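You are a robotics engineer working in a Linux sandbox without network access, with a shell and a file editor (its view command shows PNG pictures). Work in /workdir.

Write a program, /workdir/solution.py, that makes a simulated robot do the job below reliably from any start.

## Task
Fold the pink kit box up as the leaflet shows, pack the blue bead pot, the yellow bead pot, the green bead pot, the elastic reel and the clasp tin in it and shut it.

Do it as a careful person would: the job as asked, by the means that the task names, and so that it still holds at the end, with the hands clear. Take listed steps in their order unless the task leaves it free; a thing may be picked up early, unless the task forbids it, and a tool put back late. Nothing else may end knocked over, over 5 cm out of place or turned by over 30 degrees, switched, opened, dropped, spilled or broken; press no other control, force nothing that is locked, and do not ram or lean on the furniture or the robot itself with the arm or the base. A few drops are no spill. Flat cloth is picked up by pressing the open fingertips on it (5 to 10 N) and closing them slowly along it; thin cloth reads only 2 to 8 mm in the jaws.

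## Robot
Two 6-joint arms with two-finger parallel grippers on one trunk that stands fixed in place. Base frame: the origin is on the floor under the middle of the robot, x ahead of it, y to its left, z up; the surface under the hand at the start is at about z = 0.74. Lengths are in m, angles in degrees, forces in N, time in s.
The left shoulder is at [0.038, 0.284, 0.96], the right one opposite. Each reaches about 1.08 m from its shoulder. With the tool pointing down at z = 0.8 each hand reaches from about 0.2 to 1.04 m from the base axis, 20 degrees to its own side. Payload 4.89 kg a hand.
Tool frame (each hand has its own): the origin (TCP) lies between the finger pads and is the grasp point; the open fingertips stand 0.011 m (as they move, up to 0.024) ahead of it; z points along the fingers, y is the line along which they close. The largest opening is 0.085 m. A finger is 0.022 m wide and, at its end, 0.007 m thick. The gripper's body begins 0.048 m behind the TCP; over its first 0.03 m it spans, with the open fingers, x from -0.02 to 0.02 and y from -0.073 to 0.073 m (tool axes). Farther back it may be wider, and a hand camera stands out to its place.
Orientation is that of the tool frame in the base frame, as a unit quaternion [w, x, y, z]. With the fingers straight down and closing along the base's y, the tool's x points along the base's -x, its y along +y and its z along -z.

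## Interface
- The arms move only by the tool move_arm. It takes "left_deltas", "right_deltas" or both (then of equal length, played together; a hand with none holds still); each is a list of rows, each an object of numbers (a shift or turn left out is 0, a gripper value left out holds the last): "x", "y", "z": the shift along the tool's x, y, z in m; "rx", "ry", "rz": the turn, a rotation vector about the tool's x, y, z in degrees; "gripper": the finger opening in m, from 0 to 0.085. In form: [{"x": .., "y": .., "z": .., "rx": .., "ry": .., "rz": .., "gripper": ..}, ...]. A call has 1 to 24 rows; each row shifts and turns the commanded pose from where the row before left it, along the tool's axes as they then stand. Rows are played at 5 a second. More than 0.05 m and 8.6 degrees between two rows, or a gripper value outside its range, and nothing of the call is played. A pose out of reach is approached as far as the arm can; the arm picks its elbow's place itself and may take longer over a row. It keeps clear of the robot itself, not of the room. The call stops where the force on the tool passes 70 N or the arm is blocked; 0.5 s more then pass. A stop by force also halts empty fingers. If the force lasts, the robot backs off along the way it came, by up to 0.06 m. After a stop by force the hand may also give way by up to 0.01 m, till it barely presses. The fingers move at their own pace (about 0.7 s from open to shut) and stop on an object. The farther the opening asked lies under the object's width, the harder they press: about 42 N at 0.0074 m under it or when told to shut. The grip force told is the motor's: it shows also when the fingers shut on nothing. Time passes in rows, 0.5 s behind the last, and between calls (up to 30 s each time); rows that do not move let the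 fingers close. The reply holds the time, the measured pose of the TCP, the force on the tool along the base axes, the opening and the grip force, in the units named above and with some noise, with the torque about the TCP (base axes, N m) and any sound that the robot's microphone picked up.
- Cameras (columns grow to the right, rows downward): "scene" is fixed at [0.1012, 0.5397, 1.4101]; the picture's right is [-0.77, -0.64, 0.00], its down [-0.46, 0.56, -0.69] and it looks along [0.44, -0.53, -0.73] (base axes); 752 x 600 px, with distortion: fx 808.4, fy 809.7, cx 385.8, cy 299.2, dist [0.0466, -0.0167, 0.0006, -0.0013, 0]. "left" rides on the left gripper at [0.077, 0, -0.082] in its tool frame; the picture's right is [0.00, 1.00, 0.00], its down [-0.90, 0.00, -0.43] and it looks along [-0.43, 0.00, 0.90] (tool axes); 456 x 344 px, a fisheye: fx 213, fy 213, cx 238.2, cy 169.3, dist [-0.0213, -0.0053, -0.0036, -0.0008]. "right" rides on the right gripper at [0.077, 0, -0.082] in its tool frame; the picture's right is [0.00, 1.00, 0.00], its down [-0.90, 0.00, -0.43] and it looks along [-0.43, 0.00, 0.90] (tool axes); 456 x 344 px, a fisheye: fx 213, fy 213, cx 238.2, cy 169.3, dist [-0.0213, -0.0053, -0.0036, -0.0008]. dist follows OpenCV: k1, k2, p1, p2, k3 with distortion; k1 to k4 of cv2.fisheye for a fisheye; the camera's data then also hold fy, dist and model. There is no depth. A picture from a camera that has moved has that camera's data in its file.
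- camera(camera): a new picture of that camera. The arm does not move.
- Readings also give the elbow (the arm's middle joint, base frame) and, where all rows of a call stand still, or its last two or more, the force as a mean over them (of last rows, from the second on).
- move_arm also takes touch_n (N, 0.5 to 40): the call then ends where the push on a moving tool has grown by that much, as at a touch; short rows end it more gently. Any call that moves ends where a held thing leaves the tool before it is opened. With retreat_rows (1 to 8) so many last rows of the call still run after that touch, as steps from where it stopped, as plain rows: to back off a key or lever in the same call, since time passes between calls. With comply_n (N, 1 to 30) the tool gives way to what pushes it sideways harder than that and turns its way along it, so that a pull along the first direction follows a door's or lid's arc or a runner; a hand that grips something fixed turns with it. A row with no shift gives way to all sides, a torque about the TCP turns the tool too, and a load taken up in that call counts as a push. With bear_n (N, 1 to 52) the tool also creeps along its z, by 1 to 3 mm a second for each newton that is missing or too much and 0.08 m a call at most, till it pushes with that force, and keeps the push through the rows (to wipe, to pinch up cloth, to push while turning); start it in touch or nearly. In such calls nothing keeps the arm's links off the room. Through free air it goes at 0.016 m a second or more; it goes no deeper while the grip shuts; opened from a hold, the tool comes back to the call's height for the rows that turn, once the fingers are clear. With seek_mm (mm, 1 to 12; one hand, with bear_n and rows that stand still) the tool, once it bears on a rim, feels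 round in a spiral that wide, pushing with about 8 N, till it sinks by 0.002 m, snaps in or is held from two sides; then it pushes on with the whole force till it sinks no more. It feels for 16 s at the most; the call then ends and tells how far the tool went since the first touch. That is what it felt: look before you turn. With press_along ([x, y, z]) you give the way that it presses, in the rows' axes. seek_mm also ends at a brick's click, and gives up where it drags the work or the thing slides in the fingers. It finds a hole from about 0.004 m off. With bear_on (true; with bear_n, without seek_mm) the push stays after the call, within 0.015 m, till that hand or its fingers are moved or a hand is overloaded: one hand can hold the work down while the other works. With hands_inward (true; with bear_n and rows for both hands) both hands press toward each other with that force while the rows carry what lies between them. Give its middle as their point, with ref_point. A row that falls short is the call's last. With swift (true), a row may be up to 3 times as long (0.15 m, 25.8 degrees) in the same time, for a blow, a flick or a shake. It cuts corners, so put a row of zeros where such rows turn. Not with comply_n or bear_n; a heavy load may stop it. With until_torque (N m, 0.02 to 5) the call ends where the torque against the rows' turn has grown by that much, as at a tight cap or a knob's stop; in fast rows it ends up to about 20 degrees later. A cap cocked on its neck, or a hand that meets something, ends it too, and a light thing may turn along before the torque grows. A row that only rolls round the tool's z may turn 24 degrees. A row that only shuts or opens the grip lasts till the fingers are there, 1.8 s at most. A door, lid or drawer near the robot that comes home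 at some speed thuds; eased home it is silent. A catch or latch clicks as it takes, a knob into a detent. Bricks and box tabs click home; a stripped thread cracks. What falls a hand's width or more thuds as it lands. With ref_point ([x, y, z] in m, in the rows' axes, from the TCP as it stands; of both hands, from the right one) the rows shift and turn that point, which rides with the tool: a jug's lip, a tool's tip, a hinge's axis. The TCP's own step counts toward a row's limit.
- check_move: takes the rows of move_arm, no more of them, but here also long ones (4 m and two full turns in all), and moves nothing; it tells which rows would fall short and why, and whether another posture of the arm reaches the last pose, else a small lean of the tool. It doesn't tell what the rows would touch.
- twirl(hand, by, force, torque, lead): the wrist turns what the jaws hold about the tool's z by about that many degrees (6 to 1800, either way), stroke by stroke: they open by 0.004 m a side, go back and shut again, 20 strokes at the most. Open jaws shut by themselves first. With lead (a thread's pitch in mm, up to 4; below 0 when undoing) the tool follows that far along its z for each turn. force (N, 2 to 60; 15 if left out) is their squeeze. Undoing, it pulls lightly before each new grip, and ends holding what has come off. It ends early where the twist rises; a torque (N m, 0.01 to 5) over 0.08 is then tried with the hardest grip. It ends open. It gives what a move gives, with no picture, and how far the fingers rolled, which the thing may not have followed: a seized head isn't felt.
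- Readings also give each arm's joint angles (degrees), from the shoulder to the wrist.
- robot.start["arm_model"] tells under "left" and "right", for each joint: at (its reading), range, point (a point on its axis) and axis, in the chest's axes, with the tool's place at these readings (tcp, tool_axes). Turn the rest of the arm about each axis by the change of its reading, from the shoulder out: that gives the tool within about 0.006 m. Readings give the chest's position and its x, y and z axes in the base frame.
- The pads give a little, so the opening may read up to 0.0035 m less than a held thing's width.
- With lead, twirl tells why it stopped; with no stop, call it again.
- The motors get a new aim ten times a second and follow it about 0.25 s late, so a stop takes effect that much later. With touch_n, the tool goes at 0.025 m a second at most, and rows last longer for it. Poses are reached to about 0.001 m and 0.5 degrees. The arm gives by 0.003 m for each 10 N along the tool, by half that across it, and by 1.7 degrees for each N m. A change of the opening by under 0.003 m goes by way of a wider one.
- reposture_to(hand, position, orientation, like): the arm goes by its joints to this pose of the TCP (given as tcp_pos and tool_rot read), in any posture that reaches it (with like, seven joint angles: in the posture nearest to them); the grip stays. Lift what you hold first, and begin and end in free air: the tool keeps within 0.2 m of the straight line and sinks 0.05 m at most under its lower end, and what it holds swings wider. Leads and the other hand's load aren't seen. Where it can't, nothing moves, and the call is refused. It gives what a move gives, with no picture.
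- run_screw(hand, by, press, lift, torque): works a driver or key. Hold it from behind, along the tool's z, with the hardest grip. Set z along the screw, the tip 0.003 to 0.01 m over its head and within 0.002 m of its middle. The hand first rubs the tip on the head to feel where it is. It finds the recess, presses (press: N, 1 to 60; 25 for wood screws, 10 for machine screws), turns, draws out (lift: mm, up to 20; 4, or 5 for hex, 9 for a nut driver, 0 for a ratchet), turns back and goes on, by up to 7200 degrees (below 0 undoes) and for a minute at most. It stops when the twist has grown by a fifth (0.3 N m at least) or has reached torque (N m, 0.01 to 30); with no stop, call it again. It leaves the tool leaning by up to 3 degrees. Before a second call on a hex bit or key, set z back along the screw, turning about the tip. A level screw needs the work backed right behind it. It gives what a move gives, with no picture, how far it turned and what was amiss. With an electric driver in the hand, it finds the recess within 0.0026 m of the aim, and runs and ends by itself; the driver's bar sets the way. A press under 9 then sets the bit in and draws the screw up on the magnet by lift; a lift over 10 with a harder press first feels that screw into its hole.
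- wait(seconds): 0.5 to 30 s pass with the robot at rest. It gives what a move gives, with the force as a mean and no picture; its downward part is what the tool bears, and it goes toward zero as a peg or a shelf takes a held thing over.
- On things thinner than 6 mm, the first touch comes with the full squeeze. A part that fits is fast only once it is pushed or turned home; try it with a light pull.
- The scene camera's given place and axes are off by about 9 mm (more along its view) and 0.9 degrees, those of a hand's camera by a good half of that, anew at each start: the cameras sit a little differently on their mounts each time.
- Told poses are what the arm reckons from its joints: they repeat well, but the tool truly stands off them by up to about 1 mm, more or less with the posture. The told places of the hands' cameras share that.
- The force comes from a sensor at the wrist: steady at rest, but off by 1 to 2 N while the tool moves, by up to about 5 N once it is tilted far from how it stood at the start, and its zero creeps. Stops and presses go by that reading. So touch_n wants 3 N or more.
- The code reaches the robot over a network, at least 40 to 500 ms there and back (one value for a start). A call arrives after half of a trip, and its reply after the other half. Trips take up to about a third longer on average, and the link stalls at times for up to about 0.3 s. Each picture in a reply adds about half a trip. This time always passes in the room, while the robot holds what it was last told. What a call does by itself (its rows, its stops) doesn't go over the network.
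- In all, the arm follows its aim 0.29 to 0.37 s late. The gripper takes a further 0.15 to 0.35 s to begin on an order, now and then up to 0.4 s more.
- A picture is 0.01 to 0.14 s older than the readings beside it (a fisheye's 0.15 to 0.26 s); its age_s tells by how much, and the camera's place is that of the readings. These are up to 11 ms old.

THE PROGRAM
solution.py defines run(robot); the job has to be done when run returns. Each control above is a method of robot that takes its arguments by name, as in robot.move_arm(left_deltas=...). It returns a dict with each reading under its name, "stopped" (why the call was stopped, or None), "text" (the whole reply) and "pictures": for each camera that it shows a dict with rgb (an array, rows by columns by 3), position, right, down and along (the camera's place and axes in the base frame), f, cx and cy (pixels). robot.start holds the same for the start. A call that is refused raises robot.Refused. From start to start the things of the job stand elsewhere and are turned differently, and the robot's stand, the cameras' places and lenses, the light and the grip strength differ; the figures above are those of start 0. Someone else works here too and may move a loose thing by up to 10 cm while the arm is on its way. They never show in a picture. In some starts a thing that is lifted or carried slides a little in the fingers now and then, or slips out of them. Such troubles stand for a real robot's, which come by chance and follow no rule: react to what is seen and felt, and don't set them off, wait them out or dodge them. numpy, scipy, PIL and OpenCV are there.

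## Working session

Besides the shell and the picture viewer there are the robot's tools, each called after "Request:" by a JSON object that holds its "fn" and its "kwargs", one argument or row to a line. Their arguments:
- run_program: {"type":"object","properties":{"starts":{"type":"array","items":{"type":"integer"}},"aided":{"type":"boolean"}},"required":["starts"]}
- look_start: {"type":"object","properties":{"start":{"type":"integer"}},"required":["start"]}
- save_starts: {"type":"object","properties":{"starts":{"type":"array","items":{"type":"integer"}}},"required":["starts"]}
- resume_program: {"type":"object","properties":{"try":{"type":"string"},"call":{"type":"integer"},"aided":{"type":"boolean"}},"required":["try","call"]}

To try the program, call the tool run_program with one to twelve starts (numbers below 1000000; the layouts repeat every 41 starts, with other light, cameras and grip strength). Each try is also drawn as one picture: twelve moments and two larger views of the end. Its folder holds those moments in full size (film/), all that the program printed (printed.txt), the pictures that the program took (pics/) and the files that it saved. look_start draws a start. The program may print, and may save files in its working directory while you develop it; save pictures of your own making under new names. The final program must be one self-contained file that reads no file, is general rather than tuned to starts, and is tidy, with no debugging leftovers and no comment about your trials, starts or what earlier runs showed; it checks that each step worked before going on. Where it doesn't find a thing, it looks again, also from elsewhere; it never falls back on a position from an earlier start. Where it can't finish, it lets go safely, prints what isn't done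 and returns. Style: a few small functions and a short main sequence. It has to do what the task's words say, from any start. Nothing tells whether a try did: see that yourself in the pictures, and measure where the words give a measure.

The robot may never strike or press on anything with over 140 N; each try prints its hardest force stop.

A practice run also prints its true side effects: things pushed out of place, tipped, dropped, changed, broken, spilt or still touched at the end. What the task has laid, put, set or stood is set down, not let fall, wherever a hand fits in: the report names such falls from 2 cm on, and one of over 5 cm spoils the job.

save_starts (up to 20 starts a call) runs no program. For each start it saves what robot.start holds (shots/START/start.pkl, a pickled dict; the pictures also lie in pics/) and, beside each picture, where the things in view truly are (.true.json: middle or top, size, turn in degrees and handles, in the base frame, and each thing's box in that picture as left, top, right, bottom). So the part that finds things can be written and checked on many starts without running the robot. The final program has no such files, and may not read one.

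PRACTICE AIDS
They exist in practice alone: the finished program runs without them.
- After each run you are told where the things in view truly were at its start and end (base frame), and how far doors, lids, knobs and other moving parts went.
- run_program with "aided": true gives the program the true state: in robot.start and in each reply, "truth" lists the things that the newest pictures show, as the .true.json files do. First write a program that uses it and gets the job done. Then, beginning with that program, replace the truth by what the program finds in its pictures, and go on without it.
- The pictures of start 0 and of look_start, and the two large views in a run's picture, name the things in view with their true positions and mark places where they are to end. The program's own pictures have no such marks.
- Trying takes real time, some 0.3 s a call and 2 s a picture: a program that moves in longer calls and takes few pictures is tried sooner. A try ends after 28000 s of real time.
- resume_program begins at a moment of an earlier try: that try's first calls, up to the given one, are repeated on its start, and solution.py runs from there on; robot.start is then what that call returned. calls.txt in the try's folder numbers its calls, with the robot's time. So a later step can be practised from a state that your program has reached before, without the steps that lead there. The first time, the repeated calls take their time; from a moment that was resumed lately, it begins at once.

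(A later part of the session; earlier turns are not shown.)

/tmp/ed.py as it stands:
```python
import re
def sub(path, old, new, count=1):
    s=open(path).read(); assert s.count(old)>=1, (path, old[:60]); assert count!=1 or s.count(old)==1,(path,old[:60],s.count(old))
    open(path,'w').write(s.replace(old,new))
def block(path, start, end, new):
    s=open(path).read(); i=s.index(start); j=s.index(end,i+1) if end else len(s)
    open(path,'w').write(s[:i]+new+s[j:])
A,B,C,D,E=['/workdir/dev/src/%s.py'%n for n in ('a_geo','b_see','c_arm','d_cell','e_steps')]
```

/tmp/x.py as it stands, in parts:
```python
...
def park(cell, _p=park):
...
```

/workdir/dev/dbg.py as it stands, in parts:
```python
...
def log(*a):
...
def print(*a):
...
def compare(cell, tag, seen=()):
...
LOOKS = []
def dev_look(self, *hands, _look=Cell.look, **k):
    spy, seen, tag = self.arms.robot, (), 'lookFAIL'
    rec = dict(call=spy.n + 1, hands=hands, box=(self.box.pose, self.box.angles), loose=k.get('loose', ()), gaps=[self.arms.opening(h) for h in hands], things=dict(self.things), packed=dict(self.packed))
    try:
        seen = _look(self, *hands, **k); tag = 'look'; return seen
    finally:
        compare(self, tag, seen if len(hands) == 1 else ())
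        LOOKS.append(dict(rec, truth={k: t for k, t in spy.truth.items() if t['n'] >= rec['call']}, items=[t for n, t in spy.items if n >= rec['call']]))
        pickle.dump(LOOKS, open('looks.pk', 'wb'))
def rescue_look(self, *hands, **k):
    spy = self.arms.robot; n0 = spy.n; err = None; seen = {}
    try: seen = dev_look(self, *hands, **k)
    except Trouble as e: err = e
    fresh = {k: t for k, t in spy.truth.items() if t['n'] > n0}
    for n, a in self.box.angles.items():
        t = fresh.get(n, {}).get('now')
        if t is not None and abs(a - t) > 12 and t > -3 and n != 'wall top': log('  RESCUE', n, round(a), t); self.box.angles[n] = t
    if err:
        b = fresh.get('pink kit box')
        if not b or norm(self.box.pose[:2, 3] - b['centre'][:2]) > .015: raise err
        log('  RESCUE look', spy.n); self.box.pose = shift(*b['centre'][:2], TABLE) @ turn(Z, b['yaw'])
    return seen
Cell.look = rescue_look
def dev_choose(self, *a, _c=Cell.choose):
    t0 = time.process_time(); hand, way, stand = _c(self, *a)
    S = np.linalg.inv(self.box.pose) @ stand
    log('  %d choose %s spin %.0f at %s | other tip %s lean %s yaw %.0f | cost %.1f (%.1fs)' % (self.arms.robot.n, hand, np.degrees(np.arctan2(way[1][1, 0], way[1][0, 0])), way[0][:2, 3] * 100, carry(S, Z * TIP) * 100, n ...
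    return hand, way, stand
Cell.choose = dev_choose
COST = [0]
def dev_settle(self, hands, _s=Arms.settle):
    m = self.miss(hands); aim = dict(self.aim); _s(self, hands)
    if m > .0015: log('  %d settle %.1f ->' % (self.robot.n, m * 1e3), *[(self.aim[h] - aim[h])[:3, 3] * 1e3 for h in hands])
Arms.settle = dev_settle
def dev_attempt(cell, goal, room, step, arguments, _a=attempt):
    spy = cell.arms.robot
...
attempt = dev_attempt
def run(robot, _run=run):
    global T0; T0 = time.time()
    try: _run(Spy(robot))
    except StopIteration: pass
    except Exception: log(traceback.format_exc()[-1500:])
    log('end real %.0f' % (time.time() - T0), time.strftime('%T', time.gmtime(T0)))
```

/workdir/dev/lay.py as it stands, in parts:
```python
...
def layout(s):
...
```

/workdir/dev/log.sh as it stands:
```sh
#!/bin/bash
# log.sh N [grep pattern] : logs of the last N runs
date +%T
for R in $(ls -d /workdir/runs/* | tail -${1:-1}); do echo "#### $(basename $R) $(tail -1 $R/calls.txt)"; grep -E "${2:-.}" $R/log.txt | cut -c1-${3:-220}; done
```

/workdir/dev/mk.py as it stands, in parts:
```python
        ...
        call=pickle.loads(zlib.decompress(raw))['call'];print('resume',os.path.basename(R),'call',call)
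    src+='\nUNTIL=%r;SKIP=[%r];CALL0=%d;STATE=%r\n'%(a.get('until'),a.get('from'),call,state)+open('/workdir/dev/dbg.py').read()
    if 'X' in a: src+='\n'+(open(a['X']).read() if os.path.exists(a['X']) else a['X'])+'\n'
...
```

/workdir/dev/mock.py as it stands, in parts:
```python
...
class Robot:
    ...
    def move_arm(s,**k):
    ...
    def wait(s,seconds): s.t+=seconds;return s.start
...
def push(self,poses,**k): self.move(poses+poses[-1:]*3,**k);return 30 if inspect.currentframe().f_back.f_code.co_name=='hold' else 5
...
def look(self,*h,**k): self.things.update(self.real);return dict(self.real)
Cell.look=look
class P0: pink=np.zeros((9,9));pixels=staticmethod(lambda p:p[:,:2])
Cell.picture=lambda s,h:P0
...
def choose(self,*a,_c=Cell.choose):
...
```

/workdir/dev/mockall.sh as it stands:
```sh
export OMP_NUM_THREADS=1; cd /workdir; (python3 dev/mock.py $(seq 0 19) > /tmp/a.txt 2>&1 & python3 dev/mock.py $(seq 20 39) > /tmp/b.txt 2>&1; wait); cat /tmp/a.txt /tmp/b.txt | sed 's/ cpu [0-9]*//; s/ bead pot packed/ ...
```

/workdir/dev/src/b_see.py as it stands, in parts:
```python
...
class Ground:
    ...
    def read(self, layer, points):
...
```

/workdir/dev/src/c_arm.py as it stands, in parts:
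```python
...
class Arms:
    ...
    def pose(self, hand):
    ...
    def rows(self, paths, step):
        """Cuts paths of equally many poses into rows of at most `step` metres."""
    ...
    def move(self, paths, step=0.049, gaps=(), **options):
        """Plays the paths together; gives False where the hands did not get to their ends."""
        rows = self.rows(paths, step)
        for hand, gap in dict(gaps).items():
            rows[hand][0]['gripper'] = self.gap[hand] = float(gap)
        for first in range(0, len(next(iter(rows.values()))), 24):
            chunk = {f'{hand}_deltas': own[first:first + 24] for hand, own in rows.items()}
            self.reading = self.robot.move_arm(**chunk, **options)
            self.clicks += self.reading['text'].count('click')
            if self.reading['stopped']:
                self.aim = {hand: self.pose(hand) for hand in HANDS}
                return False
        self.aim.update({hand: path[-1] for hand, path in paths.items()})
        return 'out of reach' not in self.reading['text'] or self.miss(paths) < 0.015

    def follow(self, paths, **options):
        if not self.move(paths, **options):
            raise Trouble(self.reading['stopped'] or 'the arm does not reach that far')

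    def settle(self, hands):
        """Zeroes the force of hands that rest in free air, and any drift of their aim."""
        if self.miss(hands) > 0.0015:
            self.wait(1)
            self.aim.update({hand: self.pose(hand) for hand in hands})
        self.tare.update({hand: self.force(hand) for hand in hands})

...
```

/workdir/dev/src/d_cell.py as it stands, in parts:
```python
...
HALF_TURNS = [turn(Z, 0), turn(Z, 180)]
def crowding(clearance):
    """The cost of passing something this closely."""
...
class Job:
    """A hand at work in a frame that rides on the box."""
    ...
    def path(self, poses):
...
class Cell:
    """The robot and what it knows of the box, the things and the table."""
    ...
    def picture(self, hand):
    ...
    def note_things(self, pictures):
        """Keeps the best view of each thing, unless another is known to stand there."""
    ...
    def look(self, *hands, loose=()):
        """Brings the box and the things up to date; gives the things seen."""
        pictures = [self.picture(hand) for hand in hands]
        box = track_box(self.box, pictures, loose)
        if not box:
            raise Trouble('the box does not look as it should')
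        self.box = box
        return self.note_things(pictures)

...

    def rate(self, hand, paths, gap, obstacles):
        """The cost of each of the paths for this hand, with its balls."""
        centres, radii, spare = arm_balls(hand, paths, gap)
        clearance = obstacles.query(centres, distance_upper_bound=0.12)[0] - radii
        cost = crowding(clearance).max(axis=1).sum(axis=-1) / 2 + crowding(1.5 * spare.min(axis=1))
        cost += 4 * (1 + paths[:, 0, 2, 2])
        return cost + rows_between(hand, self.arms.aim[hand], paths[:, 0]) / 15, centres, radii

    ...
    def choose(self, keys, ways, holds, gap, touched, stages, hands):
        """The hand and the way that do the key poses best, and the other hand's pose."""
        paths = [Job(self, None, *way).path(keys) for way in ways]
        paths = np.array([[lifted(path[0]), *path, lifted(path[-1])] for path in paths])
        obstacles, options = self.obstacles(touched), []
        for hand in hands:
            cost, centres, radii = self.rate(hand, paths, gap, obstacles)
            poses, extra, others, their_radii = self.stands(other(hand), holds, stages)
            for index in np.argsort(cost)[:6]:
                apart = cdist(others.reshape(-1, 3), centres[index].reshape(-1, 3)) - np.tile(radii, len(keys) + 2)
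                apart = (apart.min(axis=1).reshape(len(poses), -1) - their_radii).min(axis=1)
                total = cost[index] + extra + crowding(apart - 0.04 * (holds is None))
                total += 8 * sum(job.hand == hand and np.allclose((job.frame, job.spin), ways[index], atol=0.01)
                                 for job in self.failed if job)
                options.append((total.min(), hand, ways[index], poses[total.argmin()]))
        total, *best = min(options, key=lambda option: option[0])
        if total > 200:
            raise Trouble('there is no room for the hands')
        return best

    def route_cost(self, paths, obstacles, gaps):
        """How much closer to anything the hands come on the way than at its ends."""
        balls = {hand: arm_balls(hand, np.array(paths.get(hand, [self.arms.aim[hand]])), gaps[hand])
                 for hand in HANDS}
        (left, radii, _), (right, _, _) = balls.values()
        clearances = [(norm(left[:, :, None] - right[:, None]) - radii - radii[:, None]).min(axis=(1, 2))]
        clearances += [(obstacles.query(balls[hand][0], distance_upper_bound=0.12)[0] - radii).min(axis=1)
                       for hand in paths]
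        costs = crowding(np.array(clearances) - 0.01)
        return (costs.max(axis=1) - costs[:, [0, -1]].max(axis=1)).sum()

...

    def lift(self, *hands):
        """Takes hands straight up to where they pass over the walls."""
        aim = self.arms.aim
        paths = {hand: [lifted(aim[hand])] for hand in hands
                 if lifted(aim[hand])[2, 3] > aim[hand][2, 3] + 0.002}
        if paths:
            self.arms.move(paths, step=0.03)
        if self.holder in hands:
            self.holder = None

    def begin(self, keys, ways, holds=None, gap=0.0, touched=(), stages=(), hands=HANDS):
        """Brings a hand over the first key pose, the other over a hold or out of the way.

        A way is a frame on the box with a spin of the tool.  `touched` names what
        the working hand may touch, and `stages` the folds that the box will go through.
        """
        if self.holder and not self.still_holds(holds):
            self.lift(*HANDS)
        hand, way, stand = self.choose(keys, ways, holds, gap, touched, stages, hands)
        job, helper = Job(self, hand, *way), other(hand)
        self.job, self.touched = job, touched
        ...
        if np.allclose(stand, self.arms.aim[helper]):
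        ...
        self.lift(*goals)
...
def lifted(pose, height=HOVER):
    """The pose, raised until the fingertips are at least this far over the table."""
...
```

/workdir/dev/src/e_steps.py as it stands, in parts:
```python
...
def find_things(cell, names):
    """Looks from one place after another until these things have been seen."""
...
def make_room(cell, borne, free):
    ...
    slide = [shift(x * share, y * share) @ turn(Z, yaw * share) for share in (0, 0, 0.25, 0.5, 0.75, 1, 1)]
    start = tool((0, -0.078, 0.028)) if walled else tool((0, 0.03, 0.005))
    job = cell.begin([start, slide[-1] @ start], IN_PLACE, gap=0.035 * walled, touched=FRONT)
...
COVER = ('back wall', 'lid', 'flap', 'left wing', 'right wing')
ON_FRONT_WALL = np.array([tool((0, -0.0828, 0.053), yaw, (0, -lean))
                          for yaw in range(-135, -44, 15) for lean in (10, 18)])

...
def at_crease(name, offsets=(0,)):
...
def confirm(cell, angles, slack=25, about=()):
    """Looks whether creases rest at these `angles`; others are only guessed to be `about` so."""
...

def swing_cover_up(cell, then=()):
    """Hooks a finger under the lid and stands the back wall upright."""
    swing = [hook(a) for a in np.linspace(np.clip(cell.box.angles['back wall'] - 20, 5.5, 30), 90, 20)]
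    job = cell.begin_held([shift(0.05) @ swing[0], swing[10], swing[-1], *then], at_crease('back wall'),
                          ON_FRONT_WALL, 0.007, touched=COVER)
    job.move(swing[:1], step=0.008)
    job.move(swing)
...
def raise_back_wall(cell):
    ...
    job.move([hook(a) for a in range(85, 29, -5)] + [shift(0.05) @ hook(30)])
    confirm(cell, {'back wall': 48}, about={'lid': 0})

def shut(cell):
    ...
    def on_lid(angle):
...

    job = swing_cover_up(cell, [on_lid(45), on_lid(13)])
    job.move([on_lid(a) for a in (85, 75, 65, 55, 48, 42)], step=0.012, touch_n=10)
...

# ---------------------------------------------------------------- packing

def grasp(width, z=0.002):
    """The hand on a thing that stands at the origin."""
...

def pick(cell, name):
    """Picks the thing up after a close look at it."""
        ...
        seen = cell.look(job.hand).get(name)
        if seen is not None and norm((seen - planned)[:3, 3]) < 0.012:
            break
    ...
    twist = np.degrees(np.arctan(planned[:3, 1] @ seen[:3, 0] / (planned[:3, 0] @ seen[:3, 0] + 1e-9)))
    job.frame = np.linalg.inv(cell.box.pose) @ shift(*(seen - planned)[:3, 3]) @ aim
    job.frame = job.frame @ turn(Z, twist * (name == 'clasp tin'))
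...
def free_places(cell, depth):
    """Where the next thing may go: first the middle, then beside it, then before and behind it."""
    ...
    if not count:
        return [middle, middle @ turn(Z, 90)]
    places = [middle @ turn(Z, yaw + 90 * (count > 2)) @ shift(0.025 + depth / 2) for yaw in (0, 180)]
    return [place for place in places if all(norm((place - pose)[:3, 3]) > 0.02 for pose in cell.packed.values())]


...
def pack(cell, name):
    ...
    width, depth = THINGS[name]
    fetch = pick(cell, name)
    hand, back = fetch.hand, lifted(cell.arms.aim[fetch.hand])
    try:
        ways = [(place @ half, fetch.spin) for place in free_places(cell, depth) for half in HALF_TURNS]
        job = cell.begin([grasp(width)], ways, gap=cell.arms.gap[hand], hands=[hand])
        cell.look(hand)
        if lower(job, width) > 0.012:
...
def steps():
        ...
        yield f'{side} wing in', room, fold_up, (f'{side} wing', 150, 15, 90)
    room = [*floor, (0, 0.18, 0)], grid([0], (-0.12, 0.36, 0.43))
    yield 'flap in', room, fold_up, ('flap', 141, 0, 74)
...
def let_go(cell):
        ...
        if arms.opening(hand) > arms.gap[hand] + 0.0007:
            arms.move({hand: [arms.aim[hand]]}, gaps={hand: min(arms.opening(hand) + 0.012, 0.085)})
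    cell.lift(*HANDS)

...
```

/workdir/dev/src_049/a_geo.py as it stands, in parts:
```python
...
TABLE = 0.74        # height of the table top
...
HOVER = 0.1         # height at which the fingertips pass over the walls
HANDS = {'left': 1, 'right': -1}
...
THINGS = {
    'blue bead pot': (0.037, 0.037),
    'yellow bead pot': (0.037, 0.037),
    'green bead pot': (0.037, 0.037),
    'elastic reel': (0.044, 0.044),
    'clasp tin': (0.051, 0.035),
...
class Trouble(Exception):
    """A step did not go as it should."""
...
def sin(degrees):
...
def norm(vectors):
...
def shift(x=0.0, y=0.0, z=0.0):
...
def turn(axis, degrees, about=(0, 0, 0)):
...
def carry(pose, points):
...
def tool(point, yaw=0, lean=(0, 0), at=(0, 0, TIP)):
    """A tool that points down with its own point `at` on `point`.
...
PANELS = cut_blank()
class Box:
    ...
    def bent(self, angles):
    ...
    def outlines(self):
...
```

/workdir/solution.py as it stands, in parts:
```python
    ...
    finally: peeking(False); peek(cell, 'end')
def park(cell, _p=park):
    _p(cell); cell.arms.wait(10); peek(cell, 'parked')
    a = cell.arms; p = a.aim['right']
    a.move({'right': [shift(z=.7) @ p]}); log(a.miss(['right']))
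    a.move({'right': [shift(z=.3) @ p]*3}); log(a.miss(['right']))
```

```bash
cd /workdir; python3 - <<'EOF'
exec(open('/tmp/ed.py').read())
block(C,"        for first in range(0, len(next","    def follow",'''        short = False
        for first in range(0, len(next(iter(rows.values()))), 24):
            chunk = {f'{hand}_deltas': own[first:first + 24] for hand, own in rows.items()}
            self.reading = self.robot.move_arm(**chunk, **options)
            self.clicks += self.reading['text'].count('click')
            short = short or 'out of reach' in self.reading['text']
            if self.reading['stopped']:
                self.aim_here(HANDS)
                return False
        self.aim.update({hand: path[-1] for hand, path in paths.items()})
        return not short or self.aim_here(paths) < 0.015

    def aim_here(self, hands):
        """Takes the hands' places for their aims; gives how far off those were."""
        miss = self.miss(hands)
        self.aim.update({hand: self.pose(hand) for hand in hands})
        return miss

''')
sub(C,"""        if self.miss(hands) > 0.0015:
            self.wait(1)
            self.aim.update({hand: self.pose(hand) for hand in hands})
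""","""        if self.miss(hands) > 0.003:
            self.wait(1)
            self.aim_here(hands)
""")
sub(D,"""        self.box = box
        return self.note_things(pictures)""","""        if len(hands) > 1 or abs(box.outlines()['floor'] - self.box.outlines()['floor']).max() > 0.008:
            self.box = box      # one camera alone tells only a clear move from noise
        self.note_things(pictures)""")
sub(D,'up to date; gives the things seen."""','up to date."""')
sub(D,"""    def rate(self, hand""",'''    def paths(self, keys, ways):
        """For each way: the key poses, with the way down to them and up again."""
        paths = [Job(self, None, *way).path(keys) for way in ways]
        return np.array([[lifted(path[0]), *path, lifted(path[-1])] for path in paths])

    def rate(self, hand''')
block(D,"""        paths = [Job(self, None, *way).path(keys) for way in ways]
        paths = np.array([[""","            poses, extra, others","""        paths, obstacles, options = self.paths(keys, ways), self.obstacles(touched), []
        for hand, later_cost in hands.items():
            cost, centres, radii = self.rate(hand, paths, gap, obstacles)
            cost += later_cost
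""")
sub(D,"stages=(), hands=HANDS):","stages=(), hands=None):")
sub(D,"""folds that the box will go through.
""","""folds that the box will go through.
        `hands` gives those that may work, each with what its ways will cost later on.
""")
sub(D,"        hand, way, stand = self.choose(keys, ways, holds, gap, touched, stages, hands)","        hand, way, stand = self.choose(keys, ways, holds, gap, touched, stages, hands or dict.fromkeys(HANDS, 0))")
block(D,"    def lift(self","        if paths:",'''    def lift(self, *hands, height=HOVER):
        """Takes hands straight up to where they pass over the walls."""
        aim = self.arms.aim
        paths = {hand: [lifted(aim[hand], height)] for hand in hands
                 if lifted(aim[hand], height)[2, 3] > aim[hand][2, 3] + 0.002}
''')
sub(E,"else tool((0, 0.03, 0.005))","else tool((0, 0.03, 0.005), 4, (1, 1))")
sub(E,"{'back wall': 48},","{'back wall': 37},")
sub(E,"for lean in (10, 18)])","for lean in (10, 18, 26)])")
sub(E,"def swing_cover_up(cell, then=()):","def swing_cover_up(cell, then=(), stages=()):")
sub(E,"""                          ON_FRONT_WALL, 0.007, touched=COVER)
    job.move(swing[:1]""","""                          ON_FRONT_WALL, 0.007, touched=COVER, stages=stages)
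    job.move(swing[:1]""")
block(E,"    job = swing_cover_up(cell, [on_lid(45)","# ---------------------------------------------------------------- packing",'''    job = swing_cover_up(cell, [on_lid(57), on_lid(13)], [{'back wall': 90, 'lid': 33}])
    cell.box = cell.box.bent({'back wall': 45, 'lid': 15})      # where the cover would spring back to
    job.move([on_lid(a) for a in (85, 75, 65, 57)], step=0.012, touch_n=10)
    stand = shift(z=0.01) @ np.linalg.inv(cell.box.pose) @ cell.arms.aim[cell.holder]
    tucker, cell.holder = Job(cell, cell.holder, shift(), stand), None
    tucker.move([shift(z=0.004)] * 2 + [shift(y=-0.045)], step=0.015)
    job.move([on_lid(a) for a in range(51, 20, -6)], step=0.007, touch_n=10)
    tucker.move([shift(y=0.004)], step=0.005)
    if job.push([on_lid(12)], step=0.004) > 9:
        raise Trouble('the flap has caught on the front wall')
    tucker.move([shift(y=-0.025), shift(0, -0.07, 0.06)], step=0.03)
    if job.push([on_lid(-1)], step=0.003) > 12:
        raise Trouble('something keeps the lid from going down')
    cell.arms.wait(10)
    job.move([shift(z=0.025) @ on_lid(-1)], step=0.003)
    cell.lift(*HANDS, height=0.15)
    cell.box = cell.box.bent({'back wall': 88, 'flap': 87})
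    confirm(cell, {}, about={'lid': 92})
    if cell.box.angles['lid'] < 80:
        raise Trouble('the lid has sprung open')


''')
block(E,"def pick(","        if seen is not None and",'''def pick(cell, name, places):
    """Picks the thing up after a close look at it, in a grasp that suits one of the `places`."""
    width = THINGS[name][0]
    yaws = range(0, 360, 180 if name == 'clasp tin' else 20)
    tilts = [shift(z=-0.011 * abs(sin(tilt))) @ turn(Y, tilt, 0.022 * Z) for tilt in (0, -20, 20, -38, 38)]
    placings, obstacles = [cell.paths([grasp(width)], product(places, [tilt])) for tilt in tilts], cell.obstacles()
    later = {hand: [cell.rate(hand, paths, width, obstacles)[0].min() for paths in placings] * len(yaws)
             for hand in HANDS}
    for _ in range(4):
        find_things(cell, [name])
        if name not in cell.things:
            raise Trouble(f'the {name} is not to be seen')
        planned = cell.things.pop(name)
        frame = np.linalg.inv(cell.box.pose) @ planned
        ways = [(frame @ turn(Z, yaw), tilt) for yaw in yaws for tilt in tilts]
        job = cell.begin([grasp(width)], ways, gap=width + 0.022, hands=later)
        seen = cell.note_things([cell.picture(job.hand)]).get(name)
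''')
sub(E,"for tilt in tilts], cell.obstacles()","for tilt in tilts], cell.obstacles([name])")
sub(E,"shift(*(seen - planned)[:3, 3]) @ aim","shift(*(seen - planned)[:3, 3]) @ cell.box.pose @ job.frame")
sub(E,"""        return [middle, middle @ turn(Z, 90)]
""","""        return [middle @ turn(Z, yaw) for yaw in range(0, 360, 45)]
""")
sub(E,"""    return [place for place in places if all(norm((place - pose)[:3, 3]) > 0.02 for pose in cell.packed.values())]
""","""    return [place @ half for place in places for half in HALF_TURNS
            if all(norm((place - pose)[:3, 3]) > 0.02 for pose in cell.packed.values())]
""")
sub(E,"""    fetch = pick(cell, name)
""","""    places = free_places(cell, depth)
    fetch = pick(cell, name, places)
""")
sub(E,"""        ways = [(place @ half, fetch.spin) for place in free_places(cell, depth) for half in HALF_TURNS]
        job = cell.begin([grasp(width)], ways, gap=cell.arms.gap[hand], hands=[hand])
""","""        ways = [(place, fetch.spin) for place in places]
        job = cell.begin([grasp(width)], ways, gap=cell.arms.gap[hand], hands={hand: 0})
""")
sub(E,"""0.012, 0.085)})
    cell.lift(*HANDS)""","""0.012, 0.085)})
    cell.lift(*HANDS, height=0.22)""")
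G='/workdir/dev/dbg.py'
sub(G,"compare(self, tag, seen if len(hands) == 1 else ())","compare(self, tag)")
sub(G,"if m > .0015","if m > .003")
sub(G,"COST = [0]","""COST = [0]
def dev_note(self, pictures, _n=Cell.note_things):
    seen = _n(self, pictures)
    if traceback.extract_stack()[-2].name in ('pick', 'find_things'): compare(self, 'note', seen)
    return seen
Cell.note_things = dev_note""")
M='/workdir/dev/mock.py'
sub(M,"Cell.look=look\n","Cell.look=look;Cell.note_things=look\n")
EOF
for s in 0 8 26 37 35 15; do python3 dev/mock.py -v $s | grep -E 'WHY|^[0-9]' | grep -v 'WHY lid' | cut -c1-250; done
```

```text
0 TL yaw 146 x 0.41 t 502 cpu 20  rsu(-1,4,0) rwi(-5,-4,-5) fi(4,-5,20) [back wall up FAIL 334] [lid shut FAIL 335]
8 L yaw 139 x 0.59 t 456 cpu 16  [back wall up FAIL 1507] [lid shut FAIL 1509]
26 L yaw 134 x 0.60 t 473 cpu 16  [back wall up FAIL 915] [lid shut FAIL 916]
37 T yaw -11 x 0.50 t 586 cpu 15  rsu(-11,5,-0) fi(1,-3,15) [flap in sp-28]
35 L yaw 133 x 0.62 t 552 cpu 15  rsu(2,1,0)
    WHY front wall up left spare [67. 75.] roll [128. 123.] ob -1 key1 ball0 at [ 0.36 -0.04  0.76] | other sp 163 ob 191 b35 | hh 137 1 17 8
15 TL yaw -170 x 0.41 t 572 cpu 15  rsu(6,8,-0) fwu(1,5,-0) [front wall up c49] rwi(-2,-7,-5)
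```

```bash
cd /workdir; sed -i 's/exec(src.replace("        if total > ","        COST.append(total)\\n        if total > "))/exec(src.replace("        if total > ","        COST.append(total)\\n        if not V and total > "))/' dev/mock.py; for s in 0 8 26 ; do python3 dev/mock.py -v $s | grep -E 'WHY' | grep -v 'WHY lid' | cut -c1-250; done; python3 - <<'EOF'
import sys;sys.path.insert(0,'/workdir/dev')
from lay import layout
for s in (8,26):
    d,T,c,yaw=layout(s);print(s,c,yaw,[(t['name'][:3],t['centre'][:2]) for t in T if 'kit' not in t['name']])
EOF
```

```text
    WHY back wall up right spare [-13.  59.  39.] roll [107. 133. 145.] ob 97 key0 ball8 at [ 0.47 -0.18  0.76] | other sp 180 ob 2 b0 | hh 87 2 14 18
    WHY back wall up right spare [-20.  26.  15.] roll [137. 152. 159.] ob 93 key0 ball19 at [ 0.15 -0.28  0.8 ] | other sp 154 ob 2 b0 | hh 73 2 14 19
    WHY back wall up right spare [-18.  15.   6.] roll [148. 159. 164.] ob 83 key0 ball19 at [ 0.15 -0.26  0.8 ] | other sp 147 ob 2 b0 | hh 66 2 14 19
8 (0.589+0.068j) 139.0 [('bea', [0.835, 0.071]), ('bea', [0.748, 0.001]), ('bea', [0.723, -0.072]), ('ela', [0.689, -0.161]), ('cla', [0.626, -0.206]), ('lea', [0.843, -0.259])]
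26 (0.6+0.064j) 134.0 [('bea', [0.941, 0.042]), ('bea', [0.823, -0.048]), ('bea', [0.775, -0.11]), ('ela', [0.838, 0.055]), ('cla', [0.698, -0.185]), ('lea', [0.914, -0.211])]
```

```bash
cd /workdir; python3 - <<'EOF'
exec(open('/tmp/ed.py').read())
sub(E,"(-0.12, 0.36, 0.43)","(-0.12, 0.36, 0.465)")
sub(E,"""*then], at_crease('back wall'),
                          ON_FRONT_WALL, 0.007, touched=COVER, stages=stages)""","""*then],
                          at_crease('back wall', (0, -0.03, 0.03)), ON_FRONT_WALL, 0.007,
                          touched=COVER, stages=stages)""")
sub(D,"""        costs = crowding(np.array(clearances) - 0.01)
""","""        clearances += [balls[hand][2] + 0.02 for hand in paths]
        costs = crowding(np.array(np.broadcast_arrays(*clearances)) - 0.01)
""")
EOF
bash dev/mockall.sh > /tmp/mock.txt 2>&1; grep '\[' /tmp/mock.txt | sed 's/^\([0-9]*\) [^[]*/\1 /'; wc -l /tmp/mock.txt
```

```text
15 [front wall up c49] rwi(-2,-7,-5)
21 [Rwing in c48] fi(6,-7,20)
31 [front wall up c45] fi(-2,-1,5)
36 [front wall up c50]
40 /tmp/mock.txt
```

```bash
cd /workdir; python3 - <<'EOF'
exec(open('/tmp/ed.py').read())
G='/workdir/dev/dbg.py'
block(G,"def rescue_look","def dev_choose","Cell.look = dev_look\n")
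sub(G,"def run(robot, _run=run):","""def park(cell, _p=park):
    _p(cell); spy = cell.arms.robot
    if not spy.truth or not cell.box: return
    spy.camera(camera='scene'); T = spy.truth
    log('FINAL', *['%s%.0f' % (short(n), T[n]['now']) for n in PANELS if n in T])
    for l in LOOKS[::-1]:
        b = l['truth'].get('pink kit box')
        if not b: continue
        F = np.linalg.inv(shift(*b['centre'][:2], TABLE) @ turn(Z, b['yaw']))
        its = sorted({t['name'][0] + '%.0f,%.0f,%.0f' % tuple(carry(F, t['centre']) * 1e3) for t in l['items']})
        if len(its) >= 5: log('FINAL', l['call'], *its); break
def run(robot, _run=run):""")
EOF
python3 dev/mk.py
cat > dev/sum.sh <<'EOF'
bash /workdir/dev/log.sh $1 'PRINT|FAIL|settle|passed its|reach|Error|FINAL|thud' 150 | grep -v 'packed and shut' | sed 's/the force on the tool //; s/(the readings.*//; s/; the commanded.*//; s/ s move_arm//; s/ s camera//'
EOF
```

```text
(no output)
```

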